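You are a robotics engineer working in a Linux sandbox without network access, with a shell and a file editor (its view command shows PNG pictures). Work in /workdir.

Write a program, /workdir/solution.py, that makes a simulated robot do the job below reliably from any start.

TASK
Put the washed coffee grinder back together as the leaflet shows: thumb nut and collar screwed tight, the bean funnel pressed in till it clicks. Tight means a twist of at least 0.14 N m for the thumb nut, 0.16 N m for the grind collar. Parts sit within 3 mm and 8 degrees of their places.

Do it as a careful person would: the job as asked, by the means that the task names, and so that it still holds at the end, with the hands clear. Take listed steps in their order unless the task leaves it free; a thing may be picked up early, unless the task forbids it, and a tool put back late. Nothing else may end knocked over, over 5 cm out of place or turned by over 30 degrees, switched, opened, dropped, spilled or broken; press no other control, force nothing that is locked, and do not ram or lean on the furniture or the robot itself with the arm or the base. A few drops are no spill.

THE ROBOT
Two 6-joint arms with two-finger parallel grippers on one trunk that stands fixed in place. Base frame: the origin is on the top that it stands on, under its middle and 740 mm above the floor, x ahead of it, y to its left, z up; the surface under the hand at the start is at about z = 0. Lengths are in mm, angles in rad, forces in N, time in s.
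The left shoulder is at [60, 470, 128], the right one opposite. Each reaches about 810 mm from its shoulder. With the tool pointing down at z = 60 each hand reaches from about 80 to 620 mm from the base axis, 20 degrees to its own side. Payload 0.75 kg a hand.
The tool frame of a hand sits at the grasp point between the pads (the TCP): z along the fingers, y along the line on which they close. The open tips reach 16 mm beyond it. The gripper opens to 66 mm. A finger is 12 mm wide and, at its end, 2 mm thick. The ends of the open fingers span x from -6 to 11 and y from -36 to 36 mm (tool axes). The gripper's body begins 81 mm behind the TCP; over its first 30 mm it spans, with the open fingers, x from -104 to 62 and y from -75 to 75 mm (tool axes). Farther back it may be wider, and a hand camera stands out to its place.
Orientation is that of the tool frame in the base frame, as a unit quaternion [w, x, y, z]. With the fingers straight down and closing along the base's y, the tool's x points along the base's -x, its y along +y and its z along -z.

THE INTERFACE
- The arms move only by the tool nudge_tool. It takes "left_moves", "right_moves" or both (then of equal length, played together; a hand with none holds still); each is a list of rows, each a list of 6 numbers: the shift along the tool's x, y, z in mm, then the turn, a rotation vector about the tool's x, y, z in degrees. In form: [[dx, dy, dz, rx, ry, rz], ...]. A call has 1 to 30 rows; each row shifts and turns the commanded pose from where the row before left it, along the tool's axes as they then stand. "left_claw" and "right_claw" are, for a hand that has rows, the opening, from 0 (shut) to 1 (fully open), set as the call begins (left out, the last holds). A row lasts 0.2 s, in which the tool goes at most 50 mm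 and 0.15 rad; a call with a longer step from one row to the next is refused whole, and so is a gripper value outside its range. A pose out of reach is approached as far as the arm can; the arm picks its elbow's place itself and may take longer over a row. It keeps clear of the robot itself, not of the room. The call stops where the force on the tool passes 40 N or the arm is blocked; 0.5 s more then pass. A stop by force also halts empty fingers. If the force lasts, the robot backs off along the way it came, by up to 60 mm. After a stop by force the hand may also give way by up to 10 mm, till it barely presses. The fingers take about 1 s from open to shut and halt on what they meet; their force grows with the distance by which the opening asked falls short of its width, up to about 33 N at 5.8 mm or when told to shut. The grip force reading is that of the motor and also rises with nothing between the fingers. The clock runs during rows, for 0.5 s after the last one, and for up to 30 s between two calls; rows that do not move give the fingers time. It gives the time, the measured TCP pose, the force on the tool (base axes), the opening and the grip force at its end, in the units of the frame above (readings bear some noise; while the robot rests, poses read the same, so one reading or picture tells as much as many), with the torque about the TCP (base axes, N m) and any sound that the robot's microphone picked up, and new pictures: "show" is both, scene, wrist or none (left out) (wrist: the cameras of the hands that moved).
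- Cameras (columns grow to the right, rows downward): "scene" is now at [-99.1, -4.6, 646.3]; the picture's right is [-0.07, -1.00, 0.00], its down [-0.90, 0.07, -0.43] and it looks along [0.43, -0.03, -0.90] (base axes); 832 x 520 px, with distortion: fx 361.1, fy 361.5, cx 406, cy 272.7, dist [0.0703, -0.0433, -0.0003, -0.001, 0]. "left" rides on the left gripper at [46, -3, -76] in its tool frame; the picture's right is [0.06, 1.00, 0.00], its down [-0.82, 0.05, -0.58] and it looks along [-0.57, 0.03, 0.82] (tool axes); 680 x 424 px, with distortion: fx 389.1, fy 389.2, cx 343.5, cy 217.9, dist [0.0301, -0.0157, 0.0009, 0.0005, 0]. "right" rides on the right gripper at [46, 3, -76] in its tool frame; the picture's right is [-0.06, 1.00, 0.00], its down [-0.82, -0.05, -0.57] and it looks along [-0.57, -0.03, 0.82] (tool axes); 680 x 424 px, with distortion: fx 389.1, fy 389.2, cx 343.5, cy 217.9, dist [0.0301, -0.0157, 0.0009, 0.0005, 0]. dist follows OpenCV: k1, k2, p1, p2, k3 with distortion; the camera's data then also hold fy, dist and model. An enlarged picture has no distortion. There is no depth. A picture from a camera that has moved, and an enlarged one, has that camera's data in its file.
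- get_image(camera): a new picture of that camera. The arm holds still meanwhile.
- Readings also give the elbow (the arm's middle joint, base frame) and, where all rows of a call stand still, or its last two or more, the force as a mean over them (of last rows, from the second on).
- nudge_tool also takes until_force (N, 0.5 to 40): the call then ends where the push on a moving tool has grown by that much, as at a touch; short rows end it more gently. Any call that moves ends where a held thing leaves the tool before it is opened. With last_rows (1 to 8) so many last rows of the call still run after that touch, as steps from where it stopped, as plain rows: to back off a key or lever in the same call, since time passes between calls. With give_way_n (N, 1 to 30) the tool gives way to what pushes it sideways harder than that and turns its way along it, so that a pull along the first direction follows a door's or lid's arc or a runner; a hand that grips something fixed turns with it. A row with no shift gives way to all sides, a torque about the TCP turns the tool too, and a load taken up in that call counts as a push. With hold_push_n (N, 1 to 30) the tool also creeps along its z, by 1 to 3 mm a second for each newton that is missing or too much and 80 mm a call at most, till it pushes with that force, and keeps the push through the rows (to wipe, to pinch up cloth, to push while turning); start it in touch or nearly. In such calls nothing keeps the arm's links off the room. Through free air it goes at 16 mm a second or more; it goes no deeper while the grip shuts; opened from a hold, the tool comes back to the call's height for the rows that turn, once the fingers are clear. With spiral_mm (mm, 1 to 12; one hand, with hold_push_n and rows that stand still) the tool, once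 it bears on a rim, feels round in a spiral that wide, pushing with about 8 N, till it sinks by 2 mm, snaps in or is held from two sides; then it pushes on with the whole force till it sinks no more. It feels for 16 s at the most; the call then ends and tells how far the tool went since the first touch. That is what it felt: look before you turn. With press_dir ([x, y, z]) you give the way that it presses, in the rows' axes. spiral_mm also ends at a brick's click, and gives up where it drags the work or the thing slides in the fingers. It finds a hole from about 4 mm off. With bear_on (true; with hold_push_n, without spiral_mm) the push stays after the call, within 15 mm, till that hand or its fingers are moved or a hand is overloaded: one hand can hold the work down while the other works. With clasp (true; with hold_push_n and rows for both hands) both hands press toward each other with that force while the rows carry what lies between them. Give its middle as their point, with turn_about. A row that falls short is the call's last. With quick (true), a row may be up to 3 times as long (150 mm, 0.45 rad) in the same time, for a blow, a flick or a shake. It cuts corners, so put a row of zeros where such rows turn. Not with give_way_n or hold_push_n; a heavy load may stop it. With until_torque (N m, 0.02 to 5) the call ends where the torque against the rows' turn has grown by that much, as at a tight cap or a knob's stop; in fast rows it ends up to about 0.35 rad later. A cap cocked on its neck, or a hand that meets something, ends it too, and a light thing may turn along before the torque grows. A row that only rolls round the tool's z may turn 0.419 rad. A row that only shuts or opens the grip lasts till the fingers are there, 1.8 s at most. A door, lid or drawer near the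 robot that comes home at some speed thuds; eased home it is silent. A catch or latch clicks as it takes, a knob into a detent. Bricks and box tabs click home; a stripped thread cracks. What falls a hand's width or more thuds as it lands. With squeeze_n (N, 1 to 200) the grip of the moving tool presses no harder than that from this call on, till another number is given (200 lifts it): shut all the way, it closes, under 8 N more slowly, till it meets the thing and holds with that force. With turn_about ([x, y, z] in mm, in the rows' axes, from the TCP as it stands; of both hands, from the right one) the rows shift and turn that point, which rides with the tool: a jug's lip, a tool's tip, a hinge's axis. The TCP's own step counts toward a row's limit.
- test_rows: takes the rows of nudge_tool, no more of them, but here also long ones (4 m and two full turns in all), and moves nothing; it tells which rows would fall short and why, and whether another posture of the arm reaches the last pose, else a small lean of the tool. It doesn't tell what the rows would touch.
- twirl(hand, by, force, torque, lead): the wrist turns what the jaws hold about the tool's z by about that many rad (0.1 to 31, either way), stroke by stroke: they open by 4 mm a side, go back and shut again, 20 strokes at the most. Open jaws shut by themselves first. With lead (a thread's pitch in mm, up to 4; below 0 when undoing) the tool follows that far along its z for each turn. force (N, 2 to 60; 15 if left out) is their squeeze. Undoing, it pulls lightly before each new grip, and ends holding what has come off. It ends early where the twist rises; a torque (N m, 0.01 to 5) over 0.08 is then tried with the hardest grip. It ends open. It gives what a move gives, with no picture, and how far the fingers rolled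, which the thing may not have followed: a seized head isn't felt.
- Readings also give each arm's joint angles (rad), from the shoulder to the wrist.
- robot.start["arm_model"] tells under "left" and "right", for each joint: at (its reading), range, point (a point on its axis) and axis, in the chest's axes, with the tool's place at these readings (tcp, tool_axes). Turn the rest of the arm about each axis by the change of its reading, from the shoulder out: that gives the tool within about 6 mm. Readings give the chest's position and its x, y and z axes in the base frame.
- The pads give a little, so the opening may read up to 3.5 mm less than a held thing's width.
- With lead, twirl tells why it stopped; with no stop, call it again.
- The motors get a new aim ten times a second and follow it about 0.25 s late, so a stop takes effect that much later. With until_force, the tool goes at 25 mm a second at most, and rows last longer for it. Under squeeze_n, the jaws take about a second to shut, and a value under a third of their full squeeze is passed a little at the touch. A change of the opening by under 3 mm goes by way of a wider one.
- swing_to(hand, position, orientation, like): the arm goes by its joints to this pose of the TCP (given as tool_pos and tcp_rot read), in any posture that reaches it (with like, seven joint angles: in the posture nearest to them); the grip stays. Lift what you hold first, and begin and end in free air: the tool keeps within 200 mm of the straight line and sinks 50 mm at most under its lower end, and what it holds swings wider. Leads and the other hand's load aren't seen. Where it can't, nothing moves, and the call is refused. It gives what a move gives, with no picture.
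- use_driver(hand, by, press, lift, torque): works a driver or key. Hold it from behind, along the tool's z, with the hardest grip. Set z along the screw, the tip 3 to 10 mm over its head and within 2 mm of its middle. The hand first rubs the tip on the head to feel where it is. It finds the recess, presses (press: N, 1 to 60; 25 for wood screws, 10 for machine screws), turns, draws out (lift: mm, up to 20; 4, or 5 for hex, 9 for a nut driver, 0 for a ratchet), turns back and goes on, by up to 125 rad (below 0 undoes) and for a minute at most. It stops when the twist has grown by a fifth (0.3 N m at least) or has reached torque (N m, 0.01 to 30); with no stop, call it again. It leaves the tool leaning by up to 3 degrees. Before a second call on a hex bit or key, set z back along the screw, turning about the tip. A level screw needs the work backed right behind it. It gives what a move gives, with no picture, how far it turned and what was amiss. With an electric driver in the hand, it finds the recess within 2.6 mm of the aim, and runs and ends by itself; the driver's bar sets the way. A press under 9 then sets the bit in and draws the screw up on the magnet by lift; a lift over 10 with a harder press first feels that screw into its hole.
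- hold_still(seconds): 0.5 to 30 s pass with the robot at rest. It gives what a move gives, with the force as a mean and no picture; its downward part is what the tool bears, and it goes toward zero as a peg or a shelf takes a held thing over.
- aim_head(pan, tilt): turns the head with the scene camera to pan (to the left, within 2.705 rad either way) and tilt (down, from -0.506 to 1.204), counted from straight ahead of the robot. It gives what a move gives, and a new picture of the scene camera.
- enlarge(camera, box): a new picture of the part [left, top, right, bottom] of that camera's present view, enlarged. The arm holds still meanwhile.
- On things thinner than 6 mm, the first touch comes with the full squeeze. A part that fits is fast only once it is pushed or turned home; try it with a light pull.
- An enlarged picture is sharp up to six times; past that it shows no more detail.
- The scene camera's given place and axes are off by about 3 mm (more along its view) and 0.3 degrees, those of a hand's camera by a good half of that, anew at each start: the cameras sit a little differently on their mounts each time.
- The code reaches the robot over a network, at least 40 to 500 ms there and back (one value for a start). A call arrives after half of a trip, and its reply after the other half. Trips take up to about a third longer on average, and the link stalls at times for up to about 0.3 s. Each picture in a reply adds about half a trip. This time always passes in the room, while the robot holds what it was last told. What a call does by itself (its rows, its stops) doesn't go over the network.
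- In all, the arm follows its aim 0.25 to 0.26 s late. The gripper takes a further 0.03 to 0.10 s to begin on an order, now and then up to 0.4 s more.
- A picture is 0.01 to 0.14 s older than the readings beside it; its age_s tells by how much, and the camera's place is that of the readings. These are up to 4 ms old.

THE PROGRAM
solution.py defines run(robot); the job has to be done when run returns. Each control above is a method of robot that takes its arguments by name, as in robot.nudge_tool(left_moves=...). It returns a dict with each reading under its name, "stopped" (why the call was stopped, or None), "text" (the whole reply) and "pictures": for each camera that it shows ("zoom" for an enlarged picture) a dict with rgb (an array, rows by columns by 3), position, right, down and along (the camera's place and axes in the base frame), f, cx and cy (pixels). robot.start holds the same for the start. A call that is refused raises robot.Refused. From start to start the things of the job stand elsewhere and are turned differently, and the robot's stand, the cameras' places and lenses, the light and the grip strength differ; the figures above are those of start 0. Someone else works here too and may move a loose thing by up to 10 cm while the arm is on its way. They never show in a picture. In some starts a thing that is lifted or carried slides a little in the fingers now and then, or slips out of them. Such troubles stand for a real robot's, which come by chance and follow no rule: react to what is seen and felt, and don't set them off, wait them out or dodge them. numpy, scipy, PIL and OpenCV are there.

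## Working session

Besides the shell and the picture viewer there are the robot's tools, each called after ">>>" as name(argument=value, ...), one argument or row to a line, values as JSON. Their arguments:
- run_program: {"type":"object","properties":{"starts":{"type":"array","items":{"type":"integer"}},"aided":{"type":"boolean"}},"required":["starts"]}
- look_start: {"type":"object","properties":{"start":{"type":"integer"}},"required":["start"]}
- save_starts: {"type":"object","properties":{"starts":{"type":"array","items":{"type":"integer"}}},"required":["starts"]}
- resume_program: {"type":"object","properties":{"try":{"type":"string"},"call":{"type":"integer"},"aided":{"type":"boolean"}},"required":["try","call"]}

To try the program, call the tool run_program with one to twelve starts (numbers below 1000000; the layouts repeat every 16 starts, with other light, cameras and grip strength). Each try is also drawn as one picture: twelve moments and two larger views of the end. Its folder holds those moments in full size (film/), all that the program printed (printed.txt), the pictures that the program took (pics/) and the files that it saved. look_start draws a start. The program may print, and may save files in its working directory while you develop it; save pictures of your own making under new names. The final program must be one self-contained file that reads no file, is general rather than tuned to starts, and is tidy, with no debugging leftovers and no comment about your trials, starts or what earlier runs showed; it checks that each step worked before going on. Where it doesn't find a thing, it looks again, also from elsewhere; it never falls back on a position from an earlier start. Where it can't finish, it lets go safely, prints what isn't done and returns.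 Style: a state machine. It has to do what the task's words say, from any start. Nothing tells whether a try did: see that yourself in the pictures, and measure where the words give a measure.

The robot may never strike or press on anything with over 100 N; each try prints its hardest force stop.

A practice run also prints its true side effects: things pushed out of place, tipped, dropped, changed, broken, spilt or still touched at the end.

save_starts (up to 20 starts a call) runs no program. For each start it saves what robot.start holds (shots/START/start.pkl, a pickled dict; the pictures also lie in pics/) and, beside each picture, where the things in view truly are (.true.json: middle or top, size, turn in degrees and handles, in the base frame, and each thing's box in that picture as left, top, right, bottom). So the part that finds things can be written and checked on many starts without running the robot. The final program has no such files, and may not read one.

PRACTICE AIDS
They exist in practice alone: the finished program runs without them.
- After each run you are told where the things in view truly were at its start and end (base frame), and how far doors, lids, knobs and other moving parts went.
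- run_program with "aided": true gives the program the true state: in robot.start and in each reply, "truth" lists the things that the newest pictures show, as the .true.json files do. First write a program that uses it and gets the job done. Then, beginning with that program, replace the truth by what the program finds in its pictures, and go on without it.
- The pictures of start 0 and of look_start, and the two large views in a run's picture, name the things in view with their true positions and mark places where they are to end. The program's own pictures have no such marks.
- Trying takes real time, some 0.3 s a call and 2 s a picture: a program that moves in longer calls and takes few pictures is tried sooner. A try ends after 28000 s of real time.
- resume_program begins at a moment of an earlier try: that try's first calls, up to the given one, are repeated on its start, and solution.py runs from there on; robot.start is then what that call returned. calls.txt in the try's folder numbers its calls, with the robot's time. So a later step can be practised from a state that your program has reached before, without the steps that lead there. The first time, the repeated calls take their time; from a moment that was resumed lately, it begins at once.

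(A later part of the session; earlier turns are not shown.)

```bash
cd /workdir && ls && cat build.sh && wc -l src/*.py
```

```text
__pycache__
build.sh
pics
runs
shots
solution.py
src
start0
work
#!/bin/bash
cd /workdir; cat src/[a-z]_*.py > solution.py
for f in "$@"; do cat work/$f.py >> solution.py; done
python -m py_compile solution.py
    94 src/a_geom.py
   186 src/b_shapes.py
   239 src/c_fit.py
   215 src/d_models.py
    68 src/e_belief.py
   142 src/f_arm.py
   272 src/g_rig.py
   267 src/h_plan.py
   161 src/i_find.py
   592 src/j_job.py
  2236 total
```

```bash
cd /workdir && cat src/a_geom.py src/b_shapes.py src/c_fit.py
```

```text
"""Puts the washed coffee grinder back together with two arms.

Lengths are in mm and angles in rad.  Poses are 4x4 matrices.  Parts and the
grinder are located by fitting their edges to the pictures; the hands are then
steered by what their own cameras see.
"""
import functools
import itertools
import re

import cv2
import numpy as np
from scipy.spatial.transform import Rotation

# ---------------------------------------------------------------- poses

PI = np.pi
DEG = PI / 180
inv = np.linalg.inv
norm = np.linalg.norm


def pose(rot=None, pos=(0, 0, 0)):
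    out = np.eye(4)
    if rot is not None:
        out[:3, :3] = rot
    out[:3, 3] = pos
    return out


def shift(x, y, z):
    return pose(None, (x, y, z))


def rot_x(a):
    c, s = np.cos(a), np.sin(a)
    return np.array([[1, 0, 0, 0], [0, c, -s, 0], [0, s, c, 0], [0, 0, 0, 1.0]])


def rot_y(a):
    c, s = np.cos(a), np.sin(a)
    return np.array([[c, 0, s, 0], [0, 1, 0, 0], [-s, 0, c, 0], [0, 0, 0, 1.0]])


def rot_z(a):
    c, s = np.cos(a), np.sin(a)
    return np.array([[c, -s, 0, 0], [s, c, 0, 0], [0, 0, 1, 0], [0, 0, 0, 1.0]])


def from_twist(v):
    """Pose from a shift and a rotation vector."""
    return pose(cv2.Rodrigues(np.asarray(v[3:], float))[0], v[:3])


def to_twist(t):
    return np.r_[t[:3, 3], Rotation.from_matrix(t[:3, :3]).as_rotvec()]


def skew(v):
    return np.array([[0, -v[2], v[1]], [v[2], 0, -v[0]], [-v[1], v[0], 0.0]])


def adjoint(t):
    """Carries small twists from the frame t into its parent frame."""
    rot = t[:3, :3]
    return np.block([[rot, skew(t[:3, 3]) @ rot], [np.zeros((3, 3)), rot]])


def apply(t, points):
    return np.asarray(points, float) @ t[:3, :3].T + t[:3, 3]


def unit(v):
    return v / np.maximum(norm(v, axis=-1, keepdims=True), 1e-9)


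def wrap(a, period=2 * PI):
    return (a + period / 2) % period - period / 2


def yaw_of(t):
    return np.arctan2(t[1, 0] - t[0, 1], t[0, 0] + t[1, 1])


def tilt_of(t):
    return np.arccos(np.clip(t[2, 2], -1, 1))


def spread(shifts, turns, about=None):
    """Covariance of a twist from its deviations (mm, degrees) in the frame `about`."""
    cov = np.diag(np.r_[np.broadcast_to(shifts, 3), np.broadcast_to(turns, 3) * DEG] ** 2)
    return cov if about is None else adjoint(about) @ cov @ adjoint(about).T


# ---------------------------------------------------------------- shapes
# Every shape gives points on its edges as seen from an eye, with their
# tangents, and tells which points it hides from that eye.

GRAZE = 0.8


def along(a, b, step):
    a, b = np.asarray(a, float), np.asarray(b, float)
    n = max(1, int(round(norm(b - a) / step)))
    t = (np.arange(n)[:, None] + 0.5) / n
    return np.hstack([a + t * (b - a), np.tile(unit(b - a), (n, 1))])


def stack(blocks):
    return np.vstack(list(blocks) + [np.zeros((0, 6))])


class Lines:
    """Straight edges that hide nothing."""

    def __init__(self, *paths):
        self.pairs = [pair for path in paths for pair in zip(path, path[1:])]

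    def edges(self, eye, step):
        return stack(along(a, b, step) for a, b in self.pairs)

    def hides(self, points, eye):
        return np.zeros(len(points), bool)


class Lathe:
    """Surface of revolution through (radius, height[, 0 if that corner shows no edge])."""

    def __init__(self, profile, solid=True, outline=True):
        self.rings = [p[:2] for p in profile if p[0] > 0 and (len(p) < 3 or p[2])]
        self.rings = list(dict.fromkeys(self.rings))
        self.bands = [(*a[:2], *b[:2]) for a, b in zip(profile, profile[1:])]
        self.solid, self.outline = solid, outline

    def edges(self, eye, step):
        out = []
        for r, z in self.rings:
            n = max(12, int(2 * PI * r / step))
            a = (np.arange(n) + 0.5) * 2 * PI / n
            c, s = np.cos(a), np.sin(a)
            out.append(np.c_[r * c, r * s, 0 * c + z, -s, c, 0 * c])
        reach, toward = np.hypot(eye[0], eye[1]), np.arctan2(eye[1], eye[0])
        for r0, z0, r1, z1 in self.bands if self.outline else ():
            if abs(z1 - z0) < 1.5:
                continue
            at_eye = r0 + (r1 - r0) * (eye[2] - z0) / (z1 - z0)
            if abs(at_eye) < reach:
                for side in (-1, 1):
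                    a = toward + side * np.arccos(at_eye / reach)
                    c, s = np.cos(a), np.sin(a)
                    out.append(along((r0 * c, r0 * s, z0), (r1 * c, r1 * s, z1), step))
        return stack(out)

    def hides(self, points, eye):
        hit = np.zeros(len(points), bool)
        if not self.solid:
            return hit
        (x, y, z), (dx, dy, dz) = points.T, unit(eye - points).T
        far = norm(eye - points, axis=1)
        with np.errstate(all="ignore"):
            for r0, z0, r1, z1 in self.bands:
                if z0 == z1:
                    t = (z0 - z) / dz
                    r = np.hypot(x + t * dx, y + t * dy)
                    hit |= (t > GRAZE) & (t < far) & ((r - r0) * (r - r1) < 0)
                    continue
                k = (r1 - r0) / (z1 - z0)
                r = r0 + k * (z - z0)
                a = dx * dx + dy * dy - (k * dz) ** 2
                b = x * dx + y * dy - k * dz * r
                root = np.sqrt(b * b - a * (x * x + y * y - r * r))
                for t in ((root - b) / a, (-root - b) / a):
                    hit |= (t > GRAZE) & (t < far) & ((z + t * dz - z0) * (z + t * dz - z1) < 0)
        return hit


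class Block:
    """Convex solid between two matching polygons, with rounded edges if `radius` is set."""

    def __init__(self, low, high, radius=0.0, drawn=True):
        low, high = np.asarray(low, float), np.asarray(high, float)
        n, middle = len(low), (low.mean(0) + high.mean(0)) / 2
        faces = [low, high] + [np.array([low[i], low[(i + 1) % n], high[(i + 1) % n], high[i]])
                               for i in range(n)]
        normals = []
        for face in faces:
            normal = unit(np.cross(face, np.roll(face, -1, 0)).sum(0))
            normals.append(normal * np.sign(normal @ (face.mean(0) - middle)))
        self.normals = np.array(normals)
        self.offsets = np.array([v @ face.mean(0) for v, face in zip(normals, faces)])
        self.radius, self.sides = radius, []
        for i in range(n if drawn else 0):
            j = (i + 1) % n
            self.sides += [(low[i], low[j], 0, i + 2), (high[i], high[j], 1, i + 2),
                           (low[j], high[j], i + 2, j + 2)]

    def edges(self, eye, step):
        out = []
        facing = self.normals @ eye > self.offsets
        for a, b, i, j in self.sides:
            if not self.radius:
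                if facing[i] or facing[j]:
                    out.append(along(a, b, step))
            elif facing[i] != facing[j]:
                mean = unit(self.normals[i] + self.normals[j])
                inward = mean * self.radius / (mean @ self.normals[i])
                axis = unit(b - a)
                ray = eye - a + inward
                ray = ray - axis * (ray @ axis)
                side = unit(np.cross(axis, ray))
                sine = min(1.0, self.radius / norm(ray))
                normal = side * np.sign(side @ mean) * np.sqrt(1 - sine ** 2) + unit(ray) * sine
                move = normal * self.radius - inward
                trim = axis * min(self.radius, norm(b - a) / 3)
                out.append(along(a + move + trim, b + move - trim, step))
        return stack(out)

    def hides(self, points, eye):
        rays = eye - points
        slope = rays @ self.normals.T
        depth = self.offsets - 0.42 * self.radius - 0.1 - points @ self.normals.T
        t = depth / np.where(np.abs(slope) < 1e-9, 1e-9, slope)
        enter = np.where(slope < 0, t, 0).max(1).clip(0)
        leave = np.where(slope >= 0, t, 1).min(1).clip(None, 1)
        return leave > enter

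    def distance(self, points):
        return (points @ self.normals.T - self.offsets).max(-1)


def box(xs, ys, zs, radius=0.0, drawn=True):
    corners = [(xs[0], ys[0]), (xs[1], ys[0]), (xs[1], ys[1]), (xs[0], ys[1])]
    return Block(*[[(x, y, z) for x, y in corners] for z in zs], radius, drawn)


def post(radius, low, high, top_radius=None):
    """A twelve-sided stand-in for a cylinder or cone."""
    a = np.arange(12) * PI / 6
    return Block(*[np.c_[1.02 * r * np.cos(a), 1.02 * r * np.sin(a), 0 * a + z]
                   for r, z in ((radius, low), (top_radius or radius, high))], drawn=False)


def square(half, z):
    return [(half, half, z), (-half, half, z), (-half, -half, z), (half, -half, z), (half, half, z)]


class Group:
    """Shapes together, each alone or as (shape, pose)."""

    def __init__(self, *members):
        pairs = [m if isinstance(m, tuple) else (m, np.eye(4)) for m in members]
        self.members = [(shape, t, inv(t)) for shape, t in pairs]

    def edges(self, eye, step):
        out = []
        for shape, t, back in self.members:
            e = shape.edges(apply(back, eye), step)
            out.append(np.hstack([apply(t, e[:, :3]), e[:, 3:] @ t[:3, :3].T]))
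        return stack(out)

    def hides(self, points, eye):
        hit = np.zeros(len(points), bool)
        for shape, _, back in self.members:
            hit |= shape.hides(apply(back, points), apply(back, eye))
        return hit

    def distance(self, points):
        return np.min([shape.distance(apply(back, points)) for shape, _, back in self.members], 0)


class Cover:
    """A shape that only hides things."""

    def __init__(self, shape):
        self.hides = shape.hides

    def edges(self, eye, step):
        return stack([])


# ---------------------------------------------------------------- fitting shapes to pictures

class View:
    """A picture, with the camera's pose in whatever frame the fit is made in."""

    def __init__(self, picture):
        self.rgb = np.asarray(picture["rgb"])
        self.height, self.width = self.rgb.shape[:2]
        self.tone = np.sqrt(self.rgb.astype(np.float32) + 4) * 16
        self.focal = np.array([picture["f"], picture.get("fy", picture["f"])], float)
        self.centre = np.array([picture["cx"], picture["cy"]], float)
        self.dist = np.asarray(picture.get("dist", np.zeros(5)), float)
        u, _, vt = np.linalg.svd(np.c_[picture["right"], picture["down"], picture["along"]])
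        self.pose = pose(u @ vt, picture["position"])
        self.blockers = []
        self._slopes = {}

    def pixels(self, local):
        """Pixels of points in the camera's frame; those out of its field land far outside."""
        flat = local[..., :2] / np.maximum(local[..., 2:], 1e-3)
        x, y = flat[..., 0], flat[..., 1]
        r2 = np.minimum(x * x + y * y, 2.2)
        k1, k2, p1, p2, k3 = self.dist
        scale = 1 + r2 * (k1 + r2 * (k2 + r2 * k3))
        bent = np.stack([x * scale + 2 * p1 * x * y + p2 * (r2 + 2 * x * x),
                         y * scale + 2 * p2 * x * y + p1 * (r2 + 2 * y * y)], -1)
        return bent * self.focal + self.centre

    def project(self, points):
        return self.pixels(apply(inv(self.pose), points))

    def rays(self, pixels):
        flat = cv2.undistortPoints(((pixels - self.centre) / self.focal).reshape(-1, 1, 2),
                                   np.eye(3), self.dist).reshape(-1, 2)
        return np.c_[flat, np.ones(len(flat))] @ self.pose[:3, :3].T

    def on_level(self, pixels, z):
        rays = self.rays(np.asarray(pixels, float))
        return self.pose[:3, 3] + rays * ((z - self.pose[2, 3]) / rays[:, 2])[:, None]

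    def inside(self, pixels, margin=3):
        return ((pixels >= margin) & (pixels < (self.width - margin, self.height - margin))).all(-1)

    def sees(self, points):
        free = self.inside(self.project(points))
        for shape in self.blockers:
            free[free] = ~shape.hides(points[free], self.pose[:3, 3])
        return free

    def slopes(self, blur):
        """Edge strength (0 to 1) across each of eight directions, for edges up to `blur` off."""
        if blur not in self._slopes:
            fine = cv2.GaussianBlur(self.tone, (0, 0), 1.1)
            sharp = fine - 0.8 * cv2.GaussianBlur(self.tone, (0, 0), 4)
            gx, gy = (cv2.Sobel(sharp, cv2.CV_32F, *d, scale=1 / 8) for d in ((1, 0), (0, 1)))
            xx, xy, yy = (cv2.GaussianBlur((a * b).mean(2), (0, 0), 0.7)
                          for a, b in ((gx, gx), (gx, gy), (gy, gy)))
            floor = max(0.5, 6 * float(np.median(xx + yy)))
            maps = []
            for a in np.arange(8) * PI / 8:
                c, s = np.cos(a), np.sin(a)
                across = c * c * xx + 2 * c * s * xy + s * s * yy
                strength = np.maximum(3 * across - 2 * (xx + yy), 0) / (xx + yy + floor)
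                strength = strength.astype(np.float32)
                if blur > 1:
                    strength = cv2.dilate(strength, cv2.getStructuringElement(
                        cv2.MORPH_ELLIPSE, (2 * (blur // 2) + 1,) * 2))
                maps.append(cv2.GaussianBlur(strength, (0, 0), 0.4 * blur + 0.2))
            self._slopes[blur] = np.array(maps)
        return self._slopes[blur]


def visible_edges(view, shape, at, gap=7.0, most=700):
    """Edge points of a shape at a pose that a view can see, about `gap` pixels apart."""
    local = inv(view.pose) @ at
    eye = inv(local)[:3, 3]
    rough = apply(local, shape.edges(eye, 12.0)[:, :3])
    rough = rough[view.inside(view.pixels(rough), -60)]
    if not len(rough):
        return stack([])
    edges = shape.edges(eye, max(0.6, gap * np.percentile(rough[:, 2], 30) / view.focal[0]))
    edges = edges[view.sees(apply(at, edges[:, :3]))]
    edges = edges[~shape.hides(edges[:, :3], eye)]
    edges = edges[np.abs((unit(eye - edges[:, :3]) * edges[:, 3:]).sum(1)) < 0.97]
    return edges[np.linspace(0, len(edges) - 1, min(most, len(edges))).astype(int)]


def drawn(view, edges, at):
    """Pixels and picture normals of edge points."""
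    local = inv(view.pose) @ at
    pixels = view.pixels(apply(local, edges[:, :3]))
    tangent = unit(view.pixels(apply(local, edges[:, :3] + 0.1 * edges[:, 3:])) - pixels)
    return pixels, np.c_[-tangent[:, 1], tangent[:, 0]]


def direction_bins(normals):
    return np.round(np.arctan2(normals[..., 1], normals[..., 0]) * 8 / PI).astype(int) % 8


def nearest_edges(view, pixels, normals, reach):
    """Offset along each normal to the most likely picture edge, and that edge's weight."""
    pace = max(0.5, reach / 12)
    steps = np.arange(-np.ceil(reach / pace) - 8, np.ceil(reach / pace) + 9) * pace
    tangents = np.c_[normals[:, 1], -normals[:, 0]]
    profile = 0
    for side in (-2.4, -1.2, 0, 1.2, 2.4):
        grid = ((pixels + side * tangents)[:, None] + steps[:, None] * normals[:, None])
        profile = profile + cv2.remap(view.tone, grid.astype(np.float32), None, cv2.INTER_LINEAR,
                                      borderMode=cv2.BORDER_REPLICATE) / 5
    smooth = cv2.GaussianBlur(profile, (9, 1), max(0.7, 0.6 / pace))
    slope = norm(smooth[:, 2:] - smooth[:, :-2], axis=2) / (2 * min(pace, 1.0))
    left, middle, right = slope[:, 6:-8], slope[:, 7:-7], slope[:, 8:-6]
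    rise = np.maximum(middle - np.minimum(slope[:, 1:-13], slope[:, 13:-1]), 0)
    strength = np.where((middle >= left) & (middle > right), rise ** 2 / (rise ** 2 + 6.0), 0)
    steps = steps[8:-8]
    liking = strength * middle ** 0.25 * np.exp(-(steps / (0.8 * reach)) ** 2)
    pick = np.arange(len(pixels)), liking.argmax(1)
    bend = np.minimum(left[pick] - 2 * middle[pick] + right[pick], -1e-6)
    fraction = np.clip(0.5 * (left[pick] - right[pick]) / bend, -0.5, 0.5)
    return steps[pick[1]] + fraction * pace, strength[pick]


def pixel_jacobian(view, edges, at, normals):
    """How far each edge point moves along its normal with a twist in the shape's frame."""
    local = inv(view.pose) @ at
    p = apply(local, edges[:, :3])
    pull = np.c_[normals, -(normals * p[:, :2]).sum(1) / p[:, 2]] * (view.focal[0] / p[:, 2:])
    pull = pull @ local[:3, :3]
    return np.hstack([pull, np.cross(edges[:, :3], pull)])


class Fit:
    """A fitted pose, its covariance, and the share of the shape's edges found there."""

    def __init__(self, guess, at, cov, support, count, surprise):
        self.guess, self.pose, self.cov, self.support = guess, at, cov, support
        self.count, self.surprise = count, surprise

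    def merit(self):
        return self.support * min(1.0, self.count / 40) - 0.002 * self.surprise

    def holds(self, least):
        return self.support >= least and self.count >= 25 and self.surprise < 45


def refine(view, shape, guess, cov, start=None, reaches=(8, 5, 3, 2, 1.5)):
    """Pulls a shape onto the edges in a view, starting near `guess` with covariance `cov`."""
    at, prior = guess if start is None else start, inv(cov)
    for stage, reach in enumerate(reaches):
        if stage == 0 or reach == 3:
            edges = visible_edges(view, shape, at)
        if not len(edges):
            return Fit(guess, guess, cov, 0.0, 0, 0.0)
        pixels, normals = drawn(view, edges, at)
        offset, strength = nearest_edges(view, pixels, normals, reach)
        jac = pixel_jacobian(view, edges, at, normals)
        away, step = to_twist(inv(guess) @ at), np.zeros(6)
        for scale in reach * np.array([1.0, 0.6, 0.4, 0.3, 0.3]):
            weight = strength / (1 + ((offset - jac @ step) / scale) ** 2) ** 2
            weight = weight / (2.0 + 0.5 * reach ** 2)
            info = prior + jac.T @ (jac * weight[:, None])
            step = np.linalg.solve(info, jac.T @ (weight * offset) - prior @ away)
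        at = at @ from_twist(step)
    support = np.mean(strength * np.exp(-((offset - jac @ step) / 1.3) ** 2))
    away = to_twist(inv(guess) @ at)
    return Fit(guess, at, inv(info), support, len(edges), float(away @ prior @ away))


def edge_scores(view, edges, at, moves, blur):
    """How well the picture bears out some edge points when they are moved by so many pixels."""
    pixels, normals = drawn(view, edges, at)
    spots = np.round(pixels).astype(np.int32) + np.round(moves[..., None, :]).astype(np.int32)
    x, y = spots[..., 0].clip(0, view.width - 1), spots[..., 1].clip(0, view.height - 1)
    found = view.slopes(blur)[direction_bins(normals), y, x]
    return np.where((x == spots[..., 0]) & (y == spots[..., 1]), found, 0.15).mean(-1)


def peaks(score, count):
    tops = np.argwhere(score >= cv2.dilate(score.astype(np.float32), np.ones((3, 3))) - 1e-6)
    return [tuple(top) for top in sorted(tops, key=lambda top: -score[tuple(top)])[:count]]


def proposals(view, shape, guess, cov):
    """Likely poses of a shape among all that `cov` allows around a guess: (score, pose)."""
    edges = visible_edges(view, shape, guess, most=200)
    if len(edges) < 8:
        return []
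    root = np.linalg.cholesky(cov)
    flow = np.array([pixel_jacobian(view, edges, guess, np.tile(axis, (len(edges), 1))) @ root
                     for axis in np.eye(2)])
    slide = flow.mean(1)
    scatter = slide @ slide.T + np.eye(2)
    reach = np.minimum(3 * np.sqrt(np.diag(scatter)), 260)
    pace = int(np.clip(reach.max() / 40, 1, 3)) * 2
    grid = np.stack(np.meshgrid(*[np.arange(-(r // pace), r // pace + 1) * pace for r in reach]), -1)
    unlikely = ((grid @ inv(scatter)) * grid).sum(-1)
    # The two strongest ways in which the outline changes without sliding are tried step by step.
    still = np.linalg.svd(slide)[2][2:]
    _, sizes, modes = np.linalg.svd(flow.reshape(-1, 6) @ still.T / np.sqrt(len(edges)), False)
    steps = [np.linspace(-2.5, 2.5, 2 * n + 1) if n else [0.0]
             for n in np.minimum(2.5 * sizes[:2] / (pace + 2), (5, 2)).astype(int)]
    found = []
    for amounts in itertools.product(*steps):
        change = amounts @ modes[:2] @ still
        score = edge_scores(view, edges, guess @ from_twist(root @ change), grid, pace + 1)
        score = score - 0.004 * (unlikely + change @ change)
        found += [(score[top], guess @ from_twist(root @ (change + slide.T @ inv(scatter) @ grid[top])))
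                  for top in peaks(score, 3)]
    return found


def search(view, shape, guess, cov, turns=(0,)):
    """Like refine, but first looks over all the poses that `cov` allows, at each of some turns."""
    starts = sorted(((score, guess @ rot_z(turn), start) for turn in turns
                     for score, start in proposals(view, shape, guess @ rot_z(turn), cov)),
                    key=lambda s: -s[0])[:4]
    fits = [refine(view, shape, at, cov, start) for score, at, start in starts if score > 0.7 * starts[0][0]]
    fits.append(refine(view, shape, guess, cov))
    best = max(fits, key=Fit.merit)
    return max(best, refine(view, shape, best.guess, cov, best.pose, (20, 14, 8, 5, 3, 2, 1.5)), key=Fit.merit)


def likeliest_turn(view, shape, at, period):
    """The turn about its axis at which the edges that tell a round shape's turn are seen best."""
    def score(turn):
        edges = visible_edges(view, shape, at @ rot_z(turn), gap=3, most=2000)
        circling = np.cross(unit(edges[:, :3] * (1, 1, 0)), edges[:, 3:])[:, 2]
        edges = edges[np.abs(circling) < 0.999]
        if not len(edges):
            return 0.0
        offset, strength = nearest_edges(view, *drawn(view, edges, at @ rot_z(turn)), 2)
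        return np.sum(strength * np.exp(-(offset / 1.5) ** 2) - 0.4)

    turns = np.arange(0, period, 3 * DEG)
    scores = np.array([score(turn) for turn in turns])
    best = turns[scores.argmax()]
    return wrap(best, period), scores.max() - scores[np.abs(wrap(turns - best, period)) > 12 * DEG].max()
```

```bash
cd /workdir && cat src/d_models.py src/e_belief.py
```

```text
# ---------------------------------------------------------------- the grinder and its parts
# The grinder's frame lies on the table under its middle, x toward its back.  A part's
# frame lies in the middle of its underside.

SHAFT_X, CUP_X, FRONT_X = 35.1, -63.2, -15.0
COLUMN_TOP, HOLDER_TOP, NOTCH_FLOOR, STUD_TOP = 155.0, 177.0, 168.0, 198.0


def around(shape, count):
    return [(shape, rot_z(2 * PI * k / count)) for k in range(count)]


def holder_rim(radius, z):
    """One half of the sixteen-sided rim of the burr holder, from notch to notch."""
    corner, last = radius / np.cos(PI / 16), 3 * PI / 8
    end = np.array([5.7, (radius - 5.7 * np.cos(last)) / np.sin(last), z])
    corners = [(corner * np.cos(a), corner * np.sin(a), z) for a in (np.arange(6) - 2.5) * PI / 8]
    return [end * (1, -1, 1), *corners, end]


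def make_holder():
    outer = holder_rim(24.55, HOLDER_TOP)
    notches = [[p, (p[0], p[1], NOTCH_FLOOR)] for p in (outer[0], outer[-1])]
    rim = Lines(outer, holder_rim(23.25, HOLDER_TOP), holder_rim(22.45, 175.95), *notches)
    wall = box((22.5, 24.5), (-4.7, 4.7), (NOTCH_FLOOR, 176.2), drawn=False)
    well = Lathe([(22.5, COLUMN_TOP), (22.5, NOTCH_FLOOR), (24.5, NOTCH_FLOOR), (24.5, COLUMN_TOP)])
    shaft = Lines(*[[(x, y, COLUMN_TOP), (x, y, 183)] for x, y, _ in square(3.93, 0)[:4]])
    return Group(*around(rim, 2), *[w for k, w in enumerate(around(wall, 16)) if k % 8 != 4],
                 Cover(well), shaft, box((-4, 4), (-4, 4), (COLUMN_TOP, 185), drawn=False),
                 Lathe([(2.95, 186, 0), (2.95, 196.3, 0), (1.95, STUD_TOP), (0, STUD_TOP)]))


def make_body():
    rails = [box((-23.4, FRONT_X), (-22.5, 22.5), (95.7, 99.3))]
    for side in (-1, 1):
        rails += [box((-23.4, -20.8), (13.55 * side, 22.5 * side), (99.3, 129.6)),
                  box((-20.8, FRONT_X), (19.1 * side, 22.5 * side), (99.3, 129.6))]
    outlet = [(-15.3, y, 128.7 + 9.15 * z / 8.15) for y, z, _ in square(8.15, 0)]
    label = [(47.5 + 36 * x, -60.4, 59.7 + 19.8 * z) for x, z, _ in square(1, 0)]
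    cup_ring = Lathe([(31.95, 14, 0), (31.95, 25.3), (36.2, 25.3), (36.2, 14, 0)], outline=False)
    return Group(box((-115, 115), (-70, 70), (1, 14), 3),
                 box((FRONT_X, 110.15), (-60.1, 60.1), (15, COLUMN_TOP), 8.67),
                 (cup_ring, shift(CUP_X, 0, 0)), (make_holder(), shift(SHAFT_X, 0, 0)),
                 Lines(outlet, label), *rails)


def make_wheel():
    spoke = Lines(*[[(10, y, 9), (18.5, y, 9)] for y in (-0.9, 0.9)])
    return Group(Lathe([(21.05, 0), (21.05, 9), (19.4, 9), (19.4, 0, 0)]),
                 Lathe([(9, 0, 0), (9, 9), (0, 9)], outline=False), Lines(square(4.27, 9)),
                 *around(spoke, 8))


def make_chute():
    def slab(outline):
        return Block(*[[(x, y, z) for y, z in outline] for x in (-11.9, 11.9)], 1.7)

    return Group(box((-18, 18), (23.5, 27), (0, 44)),
                 slab([(23.5, 15.8), (23.5, 40.4), (-13, 35), (-27, 25.9), (-27, 13), (-7.4, 13)]),
                 slab([(-27, 0), (-7.4, 0), (-7.4, 15), (-27, 15)]))


def make_fingers(gap):
    """The edges of the fingers that the hand's camera sees."""
    paths = []
    for side in (-1, 1):
        low, high, outer, low_root, high_root, outer_root = [
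            (x, side * (gap / 2 + y), z) for x, y, z in (
                (-1.3, -0.1, 15.5), (8.6, -0.1, 15.5), (8.6, 1.5, 15.5),
                (-15.3, 3.6, -25), (16.2, 4.3, -25), (16.7, 19.2, -25))]
        paths += [[low_root, low, high, outer, outer_root], [high, high_root]]
    return Lines(*paths)


def finger_cover(gap):
    """What the fingers hide, with a rim to spare."""
    def finger(side):
        y = gap / 2
        return Block([(x, side * (y + d), 16.5) for x, d in ((-2, -0.8), (9.6, -0.8), (9.6, 2), (-2, 2))],
                     [(x, side * (y + d), -62) for x, d in ((-30, 6), (25, 6), (25, 38), (-30, 38))],
                     drawn=False)

    return Group(finger(-1), finger(1))


class Thing:
    """Something on the table: the shape that cameras see, and a hull to keep clear of."""

    def __init__(self, name, shape, hull, radius, height):
        self.name, self.shape, self.hull = name, shape, hull
        self.radius, self.height = radius, height


BODY = Thing("grinder body", make_body(), Group(
    box((-115, 115), (-70, 70), (0, 14)), box((FRONT_X, 110), (-60, 60), (0, COLUMN_TOP)),
    box((-23.4, FRONT_X), (-22.5, 22.5), (95, 130)), (post(36.2, 0, 25.3), shift(CUP_X, 0, 0)),
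    (Group(post(24.6, 0, HOLDER_TOP), post(4, 0, STUD_TOP)), shift(SHAFT_X, 0, 0))), 135, STUD_TOP)
SHEET = [(-85, -207, 0), (-85, 207, 0), (56, 207, 266), (56, -207, 266)]
LEAFLET = Thing("leaflet", Block(SHEET, np.add(SHEET, (1, 0, -0.5))), Block(
    *[[(-96, y, 0), (43, y, 266), (96, y, 0)] for y in (-210, 210)]), 232, 266)


FULL_GAP = 66.0
TURNS = np.arange(24) * PI / 12
LEANS = np.array([-40, -30, -20, -10, 0, 8, 16, 24, 32, 40, 48, 54]) * DEG
SKEWS = [(a * DEG, b * DEG) for a in (0, -10, 10, -18, 18) for b in (0, -10, 10)]


class Hold:
    """Where the fingers take a part.

    width: of the part between them.  tips: the fingertips' height on it.  spot: their middle,
    ahead of and beside its axis.  turns, leans, skews: how the hand may stand to it.
    seats: whether the part can be put in while held so.
    """

    def __init__(self, width, tips, spot=(0, 0), turns=TURNS, leans=LEANS, skews=SKEWS[:1], seats=True):
        self.width, self.tips, self.spot, self.seats = width, tips, spot, seats
        self.turns, self.leans, self.skews = turns, leans, skews


def wall_holds(width, tips, radius):
    return [Hold(width, tips, (0, side * radius)) for side in (1, -1)]


class Thread:
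    """pitch: mm a turn.  tight: the twist asked for, in N m.  squeeze, tips: the hold for turning."""

    def __init__(self, pitch, tight, squeeze, tips):
        self.pitch, self.tight, self.squeeze, self.tips = pitch, tight, squeeze, tips


class Part(Thing):
    """A part's looks and place, and how it is held and put there.

    approach, entry, release: heights of its underside where it is brought, where it meets its
    guide and where it is let go.  standoff: how far in front of its place it is brought.
    period: the turn after which a keyed part fits again.  spare: room for each open finger.
    tint: its shade, redness and yellowness against the table.
    sides: how it may lie if it has fallen over, each as a direction that then points down
    and a point that then touches the table.
    """

    def __init__(self, name, shape, radius, height, seat, entry, release, holds, tint, approach=None,
                 standoff=0.0, period=None, thread=None, spare=9.0, squeeze=200, hull=None, sides=()):
        super().__init__(name, shape, hull or post(radius, 0, height), radius, height)
        self.seat = shift(SHAFT_X, 0, seat) if np.isscalar(seat) else seat
        self.entry, self.release, self.approach = entry, release, approach or entry + 20
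        self.holds, self.period, self.spare, self.tint = holds, period, spare, tint
        self.thread, self.squeeze, self.standoff = thread, squeeze, standoff
        self.points = shape.edges(np.array([300, 200, -300.0]), 6.0)[:, :3]
        self.rests = [np.eye(4)] + [self.lying(unit(np.array(down)), touch) for down, touch in sides]

    def lying(self, down, touch):
        middle = np.array([0, 0, self.height / 2])
        turn = unit(np.cross(down, (0, 0, -1))) * np.arccos(-down[2])
        return from_twist(np.r_[0, 0, down @ (touch - middle), turn]) @ shift(*-middle)

    def seat_at(self, height, turn=0.0):
        return shift(0, 0, height - self.seat[2, 3]) @ self.seat @ rot_z(turn)


CUP = Part("dosing cup", Lathe([(0, 0), (26.5, 0), (28.3, 0.8, 0), (29, 2.6, 0), (29, 62), (27.9, 62),
                                (27.9, 3), (0, 3)]),
           29, 62, shift(CUP_X, 0, 16), entry=25.3, release=16, approach=40, holds=[Hold(58, 40)],
           tint=(-0.65, 0, 0), sides=[((1, 0, 0), (29, 0, 0))])
CHUTE = Part("grounds chute", make_chute(), 32, 44, shift(-43, 0, 99.3) @ rot_z(-PI / 2),
             entry=129.6, release=99.3, approach=165, standoff=-9, period=2 * PI, tint=(-1.45, 0, 0),
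             holds=[Hold(23.8, 18, turns=[PI / 2], leans=LEANS[3:], skews=SKEWS),
                    Hold(23.8, 18, turns=[-PI / 2], leans=LEANS[:6], skews=SKEWS),
                    Hold(36, 24, (25.2, 0), [PI / 2], LEANS[:3], SKEWS, seats=False),
                    Hold(36, 24, (-25.2, 0), [-PI / 2], LEANS[6:], SKEWS, seats=False),
                    Hold(54, 8, turns=[0, PI], seats=False)],
             hull=Group(box((-18, 18), (23.5, 27), (0, 44)), box((-12, 12), (-27, 24), (0, 40))),
             sides=[((0, 1, 0), (0, 27, 0)), ((8, -1, 0), (18, 23.5, 0)), ((-8, -1, 0), (-18, 23.5, 0))])
WHEEL = Part("sweeper wheel", make_wheel(), 21, 9, 155, entry=STUD_TOP, release=177,
             holds=[Hold(42.1, 2)], period=PI / 2, tint=(-0.3, 0, 0))
CONE = Part("cone burr", Group(Lathe([(14.4, 0), (14.1, 8.9, 0), (10, 22), (0, 22)]),
                               Lines(square(4.33, 22))),
            14.4, 22, 164, entry=STUD_TOP, release=173, holds=[Hold(28.6, 3.5)], period=PI / 2,
            tint=(-0.45, 0, 0), sides=[((13, 0, 4), (14.1, 0, 8.9)), ((30, 0, 1), (14.4, 0, 0))])
NUT = Part("thumb nut", Lathe([(12.6, 0), (12.9, 12, 0), (12.5, 14), (3.25, 14), (3.25, 0), (12.6, 0)]),
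           12.8, 14, 186, entry=STUD_TOP, release=192, holds=[Hold(25, 2.5)],
           thread=Thread(1.0, 0.14, 30, 2.5), tint=(-0.85, 0.25, 0.95), sides=[((1, 0, 0), (12.8, 0, 0))])
RING = Part("ring burr", Group(Lathe([(21.9, 0), (21.9, 23), (16.5, 23), (16.4, 0), (21.9, 0)]),
                               *around(box((21, 24.85), (-4.45, 4.45), (0.5, 7.9)), 2)),
            24.9, 23, shift(SHAFT_X, 0, NOTCH_FLOOR) @ rot_z(PI / 2), entry=HOLDER_TOP, release=169,
            approach=215, holds=[Hold(43.8, 11)], period=PI, tint=(-0.8, 0.6, 0),
            sides=[((0, 1, 0), (0, 21.9, 0))])
COLLAR = Part("grind collar", Lathe([(29.4, 0), (29.4, 54), (26.7, 54), (26.7, 34.6, 0), (17.9, 34.6),
                                     (17.9, 24.5), (25, 24.5, 0), (25, 0), (29.4, 0)]),
              29.4, 54, 161, entry=HOLDER_TOP, release=170, approach=215, holds=[Hold(58.8, 24)],
              thread=Thread(3.0, 0.16, 20, 32), tint=(-1.7, 0, 0), sides=[((1, 0, 0), (29.4, 0, 0))])
SEAL = Part("silicone seal", Lathe([(25.1, 0), (25.1, 9), (17.9, 9), (17.9, 0), (25.1, 0)]), 25.1, 9,
            195.8, entry=215, release=213, holds=wall_holds(7.2, 3.5, 21.5), squeeze=8, spare=7,
            tint=(-0.7, 0.6, 0.9))
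FUNNEL = Part("bean funnel",
              Group(Lathe([(25, 0), (25, 16, 0), (34, 16), (34, 28), (55.2, 52), (55.2, 80)], False),
                    Lathe([(52.6, 80), (52.6, 52, 0), (31, 28, 0), (31, 20), (21, 20), (21, 0)],
                          False, False)),
              55.2, 80, 205, entry=215, release=205, holds=wall_holds(2.6, 60, 53.9), tint=(-0.7, 0, 0),
              hull=Group(post(25, 0, 16), post(34, 16, 28), post(34, 28, 52, 55.2),
                         *around(box((48, 55.2), (-23, 23), (52, 80)), 8)),
              sides=[((52, 0, -30.2), (25, 0, 0))])
GUARD = Part("finger guard", Group(Lathe([(29.8, 0), (29.8, 5), (25.4, 5), (25.4, 0)]),
                                   Lathe([(16, 0), (16, 5), (7, 5, 0), (7, 53.5), (0, 55)])),
             29.8, 55, 225, entry=236, release=227, approach=298, holds=[Hold(14, 41)], tint=(-1.6, 0, 0),
             hull=Group(post(29.8, 0, 5), post(7, 0, 55)), sides=[((48.5, 0, 22.8), (29.8, 0, 5))])
LID = Part("funnel lid", Lathe([(49, 0), (52, 7.5, 0), (57, 7.5), (56.85, 11.4), (10.7, 11.4, 0),
                                (10.7, 30.5), (0, 31)]),
           57, 31, 277, entry=285, release=281.5, holds=[Hold(21, 15)], tint=(-1.7, 0, 0),
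           hull=Group(post(57, 0, 11.6), post(10.7, 0, 31)))
PARTS = [CUP, CHUTE, WHEEL, CONE, NUT, RING, COLLAR, SEAL, FUNNEL, GUARD, LID]


# ---------------------------------------------------------------- what is known, and how well

def nudged(value, step):
    return value @ from_twist(step) if value.ndim == 2 else value + step


class Belief:
    """Named estimates (poses, or offsets of six joints) with one common covariance."""

    def __init__(self):
        self.values, self.slots, self.cov = {}, {}, np.zeros((0, 0))
        self.used = set()

    def __getitem__(self, name):
        self.used.add(name)
        return self.values[name]

    def put(self, name, value, cov):
        if name not in self.slots:
            self.slots[name] = slice(len(self.cov), len(self.cov) + 6)
            self.cov = np.pad(self.cov, (0, 6))
        slot = self.slots[name]
        self.cov[slot] = self.cov[:, slot] = 0
        self.values[name], self.cov[slot, slot] = value, cov

    def loosen(self, name, cov):
        self.cov[self.slots[name], self.slots[name]] += cov

    def slope(self, measure):
        """The pose that `measure` gives, and how it changes with every estimate."""
        self.used = set()
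        at = measure()
        back, slope = inv(at), np.zeros((6, len(self.cov)))
        for name in list(self.used):
            kept = self.values[name]
            for k, step in enumerate(np.eye(6) * 1e-4):
                self.values[name] = nudged(kept, step)
                change = (back @ measure()) / 1e-4
                slope[:, self.slots[name].start + k] = change[[0, 1, 2, 2, 0, 1], [3, 3, 3, 1, 2, 0]]
            self.values[name] = kept
        return at, slope

    def scatter(self, measure):
        slope = self.slope(measure)[1]
        return slope @ self.cov @ slope.T

    def derive(self, name, measure, cov):
        """Replaces an estimate by a pose made from others, whose errors it shares."""
        at, slope = self.slope(measure)
        cross, slot = slope @ self.cov, self.slots[name]
        self.cov[slot], self.cov[:, slot] = cross, cross.T
        self.values[name], self.cov[slot, slot] = at, cross @ slope.T + cov

    def learn(self, measure, found, before, after):
        """Takes in that `measure` was found at a pose, which narrowed `before` to `after`."""
        kept, step = dict(self.values), np.zeros(len(self.cov))
        noise = before - self.scatter(measure)
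        for _ in range(3):
            at, slope = self.slope(measure)
            total = slope @ self.cov @ slope.T + noise
            gain = self.cov @ slope.T @ inv(total)
            step = gain @ (to_twist(inv(at) @ found) + slope @ step)
            self.values = {name: nudged(kept[name], step[slot]) for name, slot in self.slots.items()}
        left = inv(inv(total) + inv(after) - inv(before))
        self.cov -= gain @ (total - left) @ gain.T
        self.cov = (self.cov + self.cov.T) / 2
```

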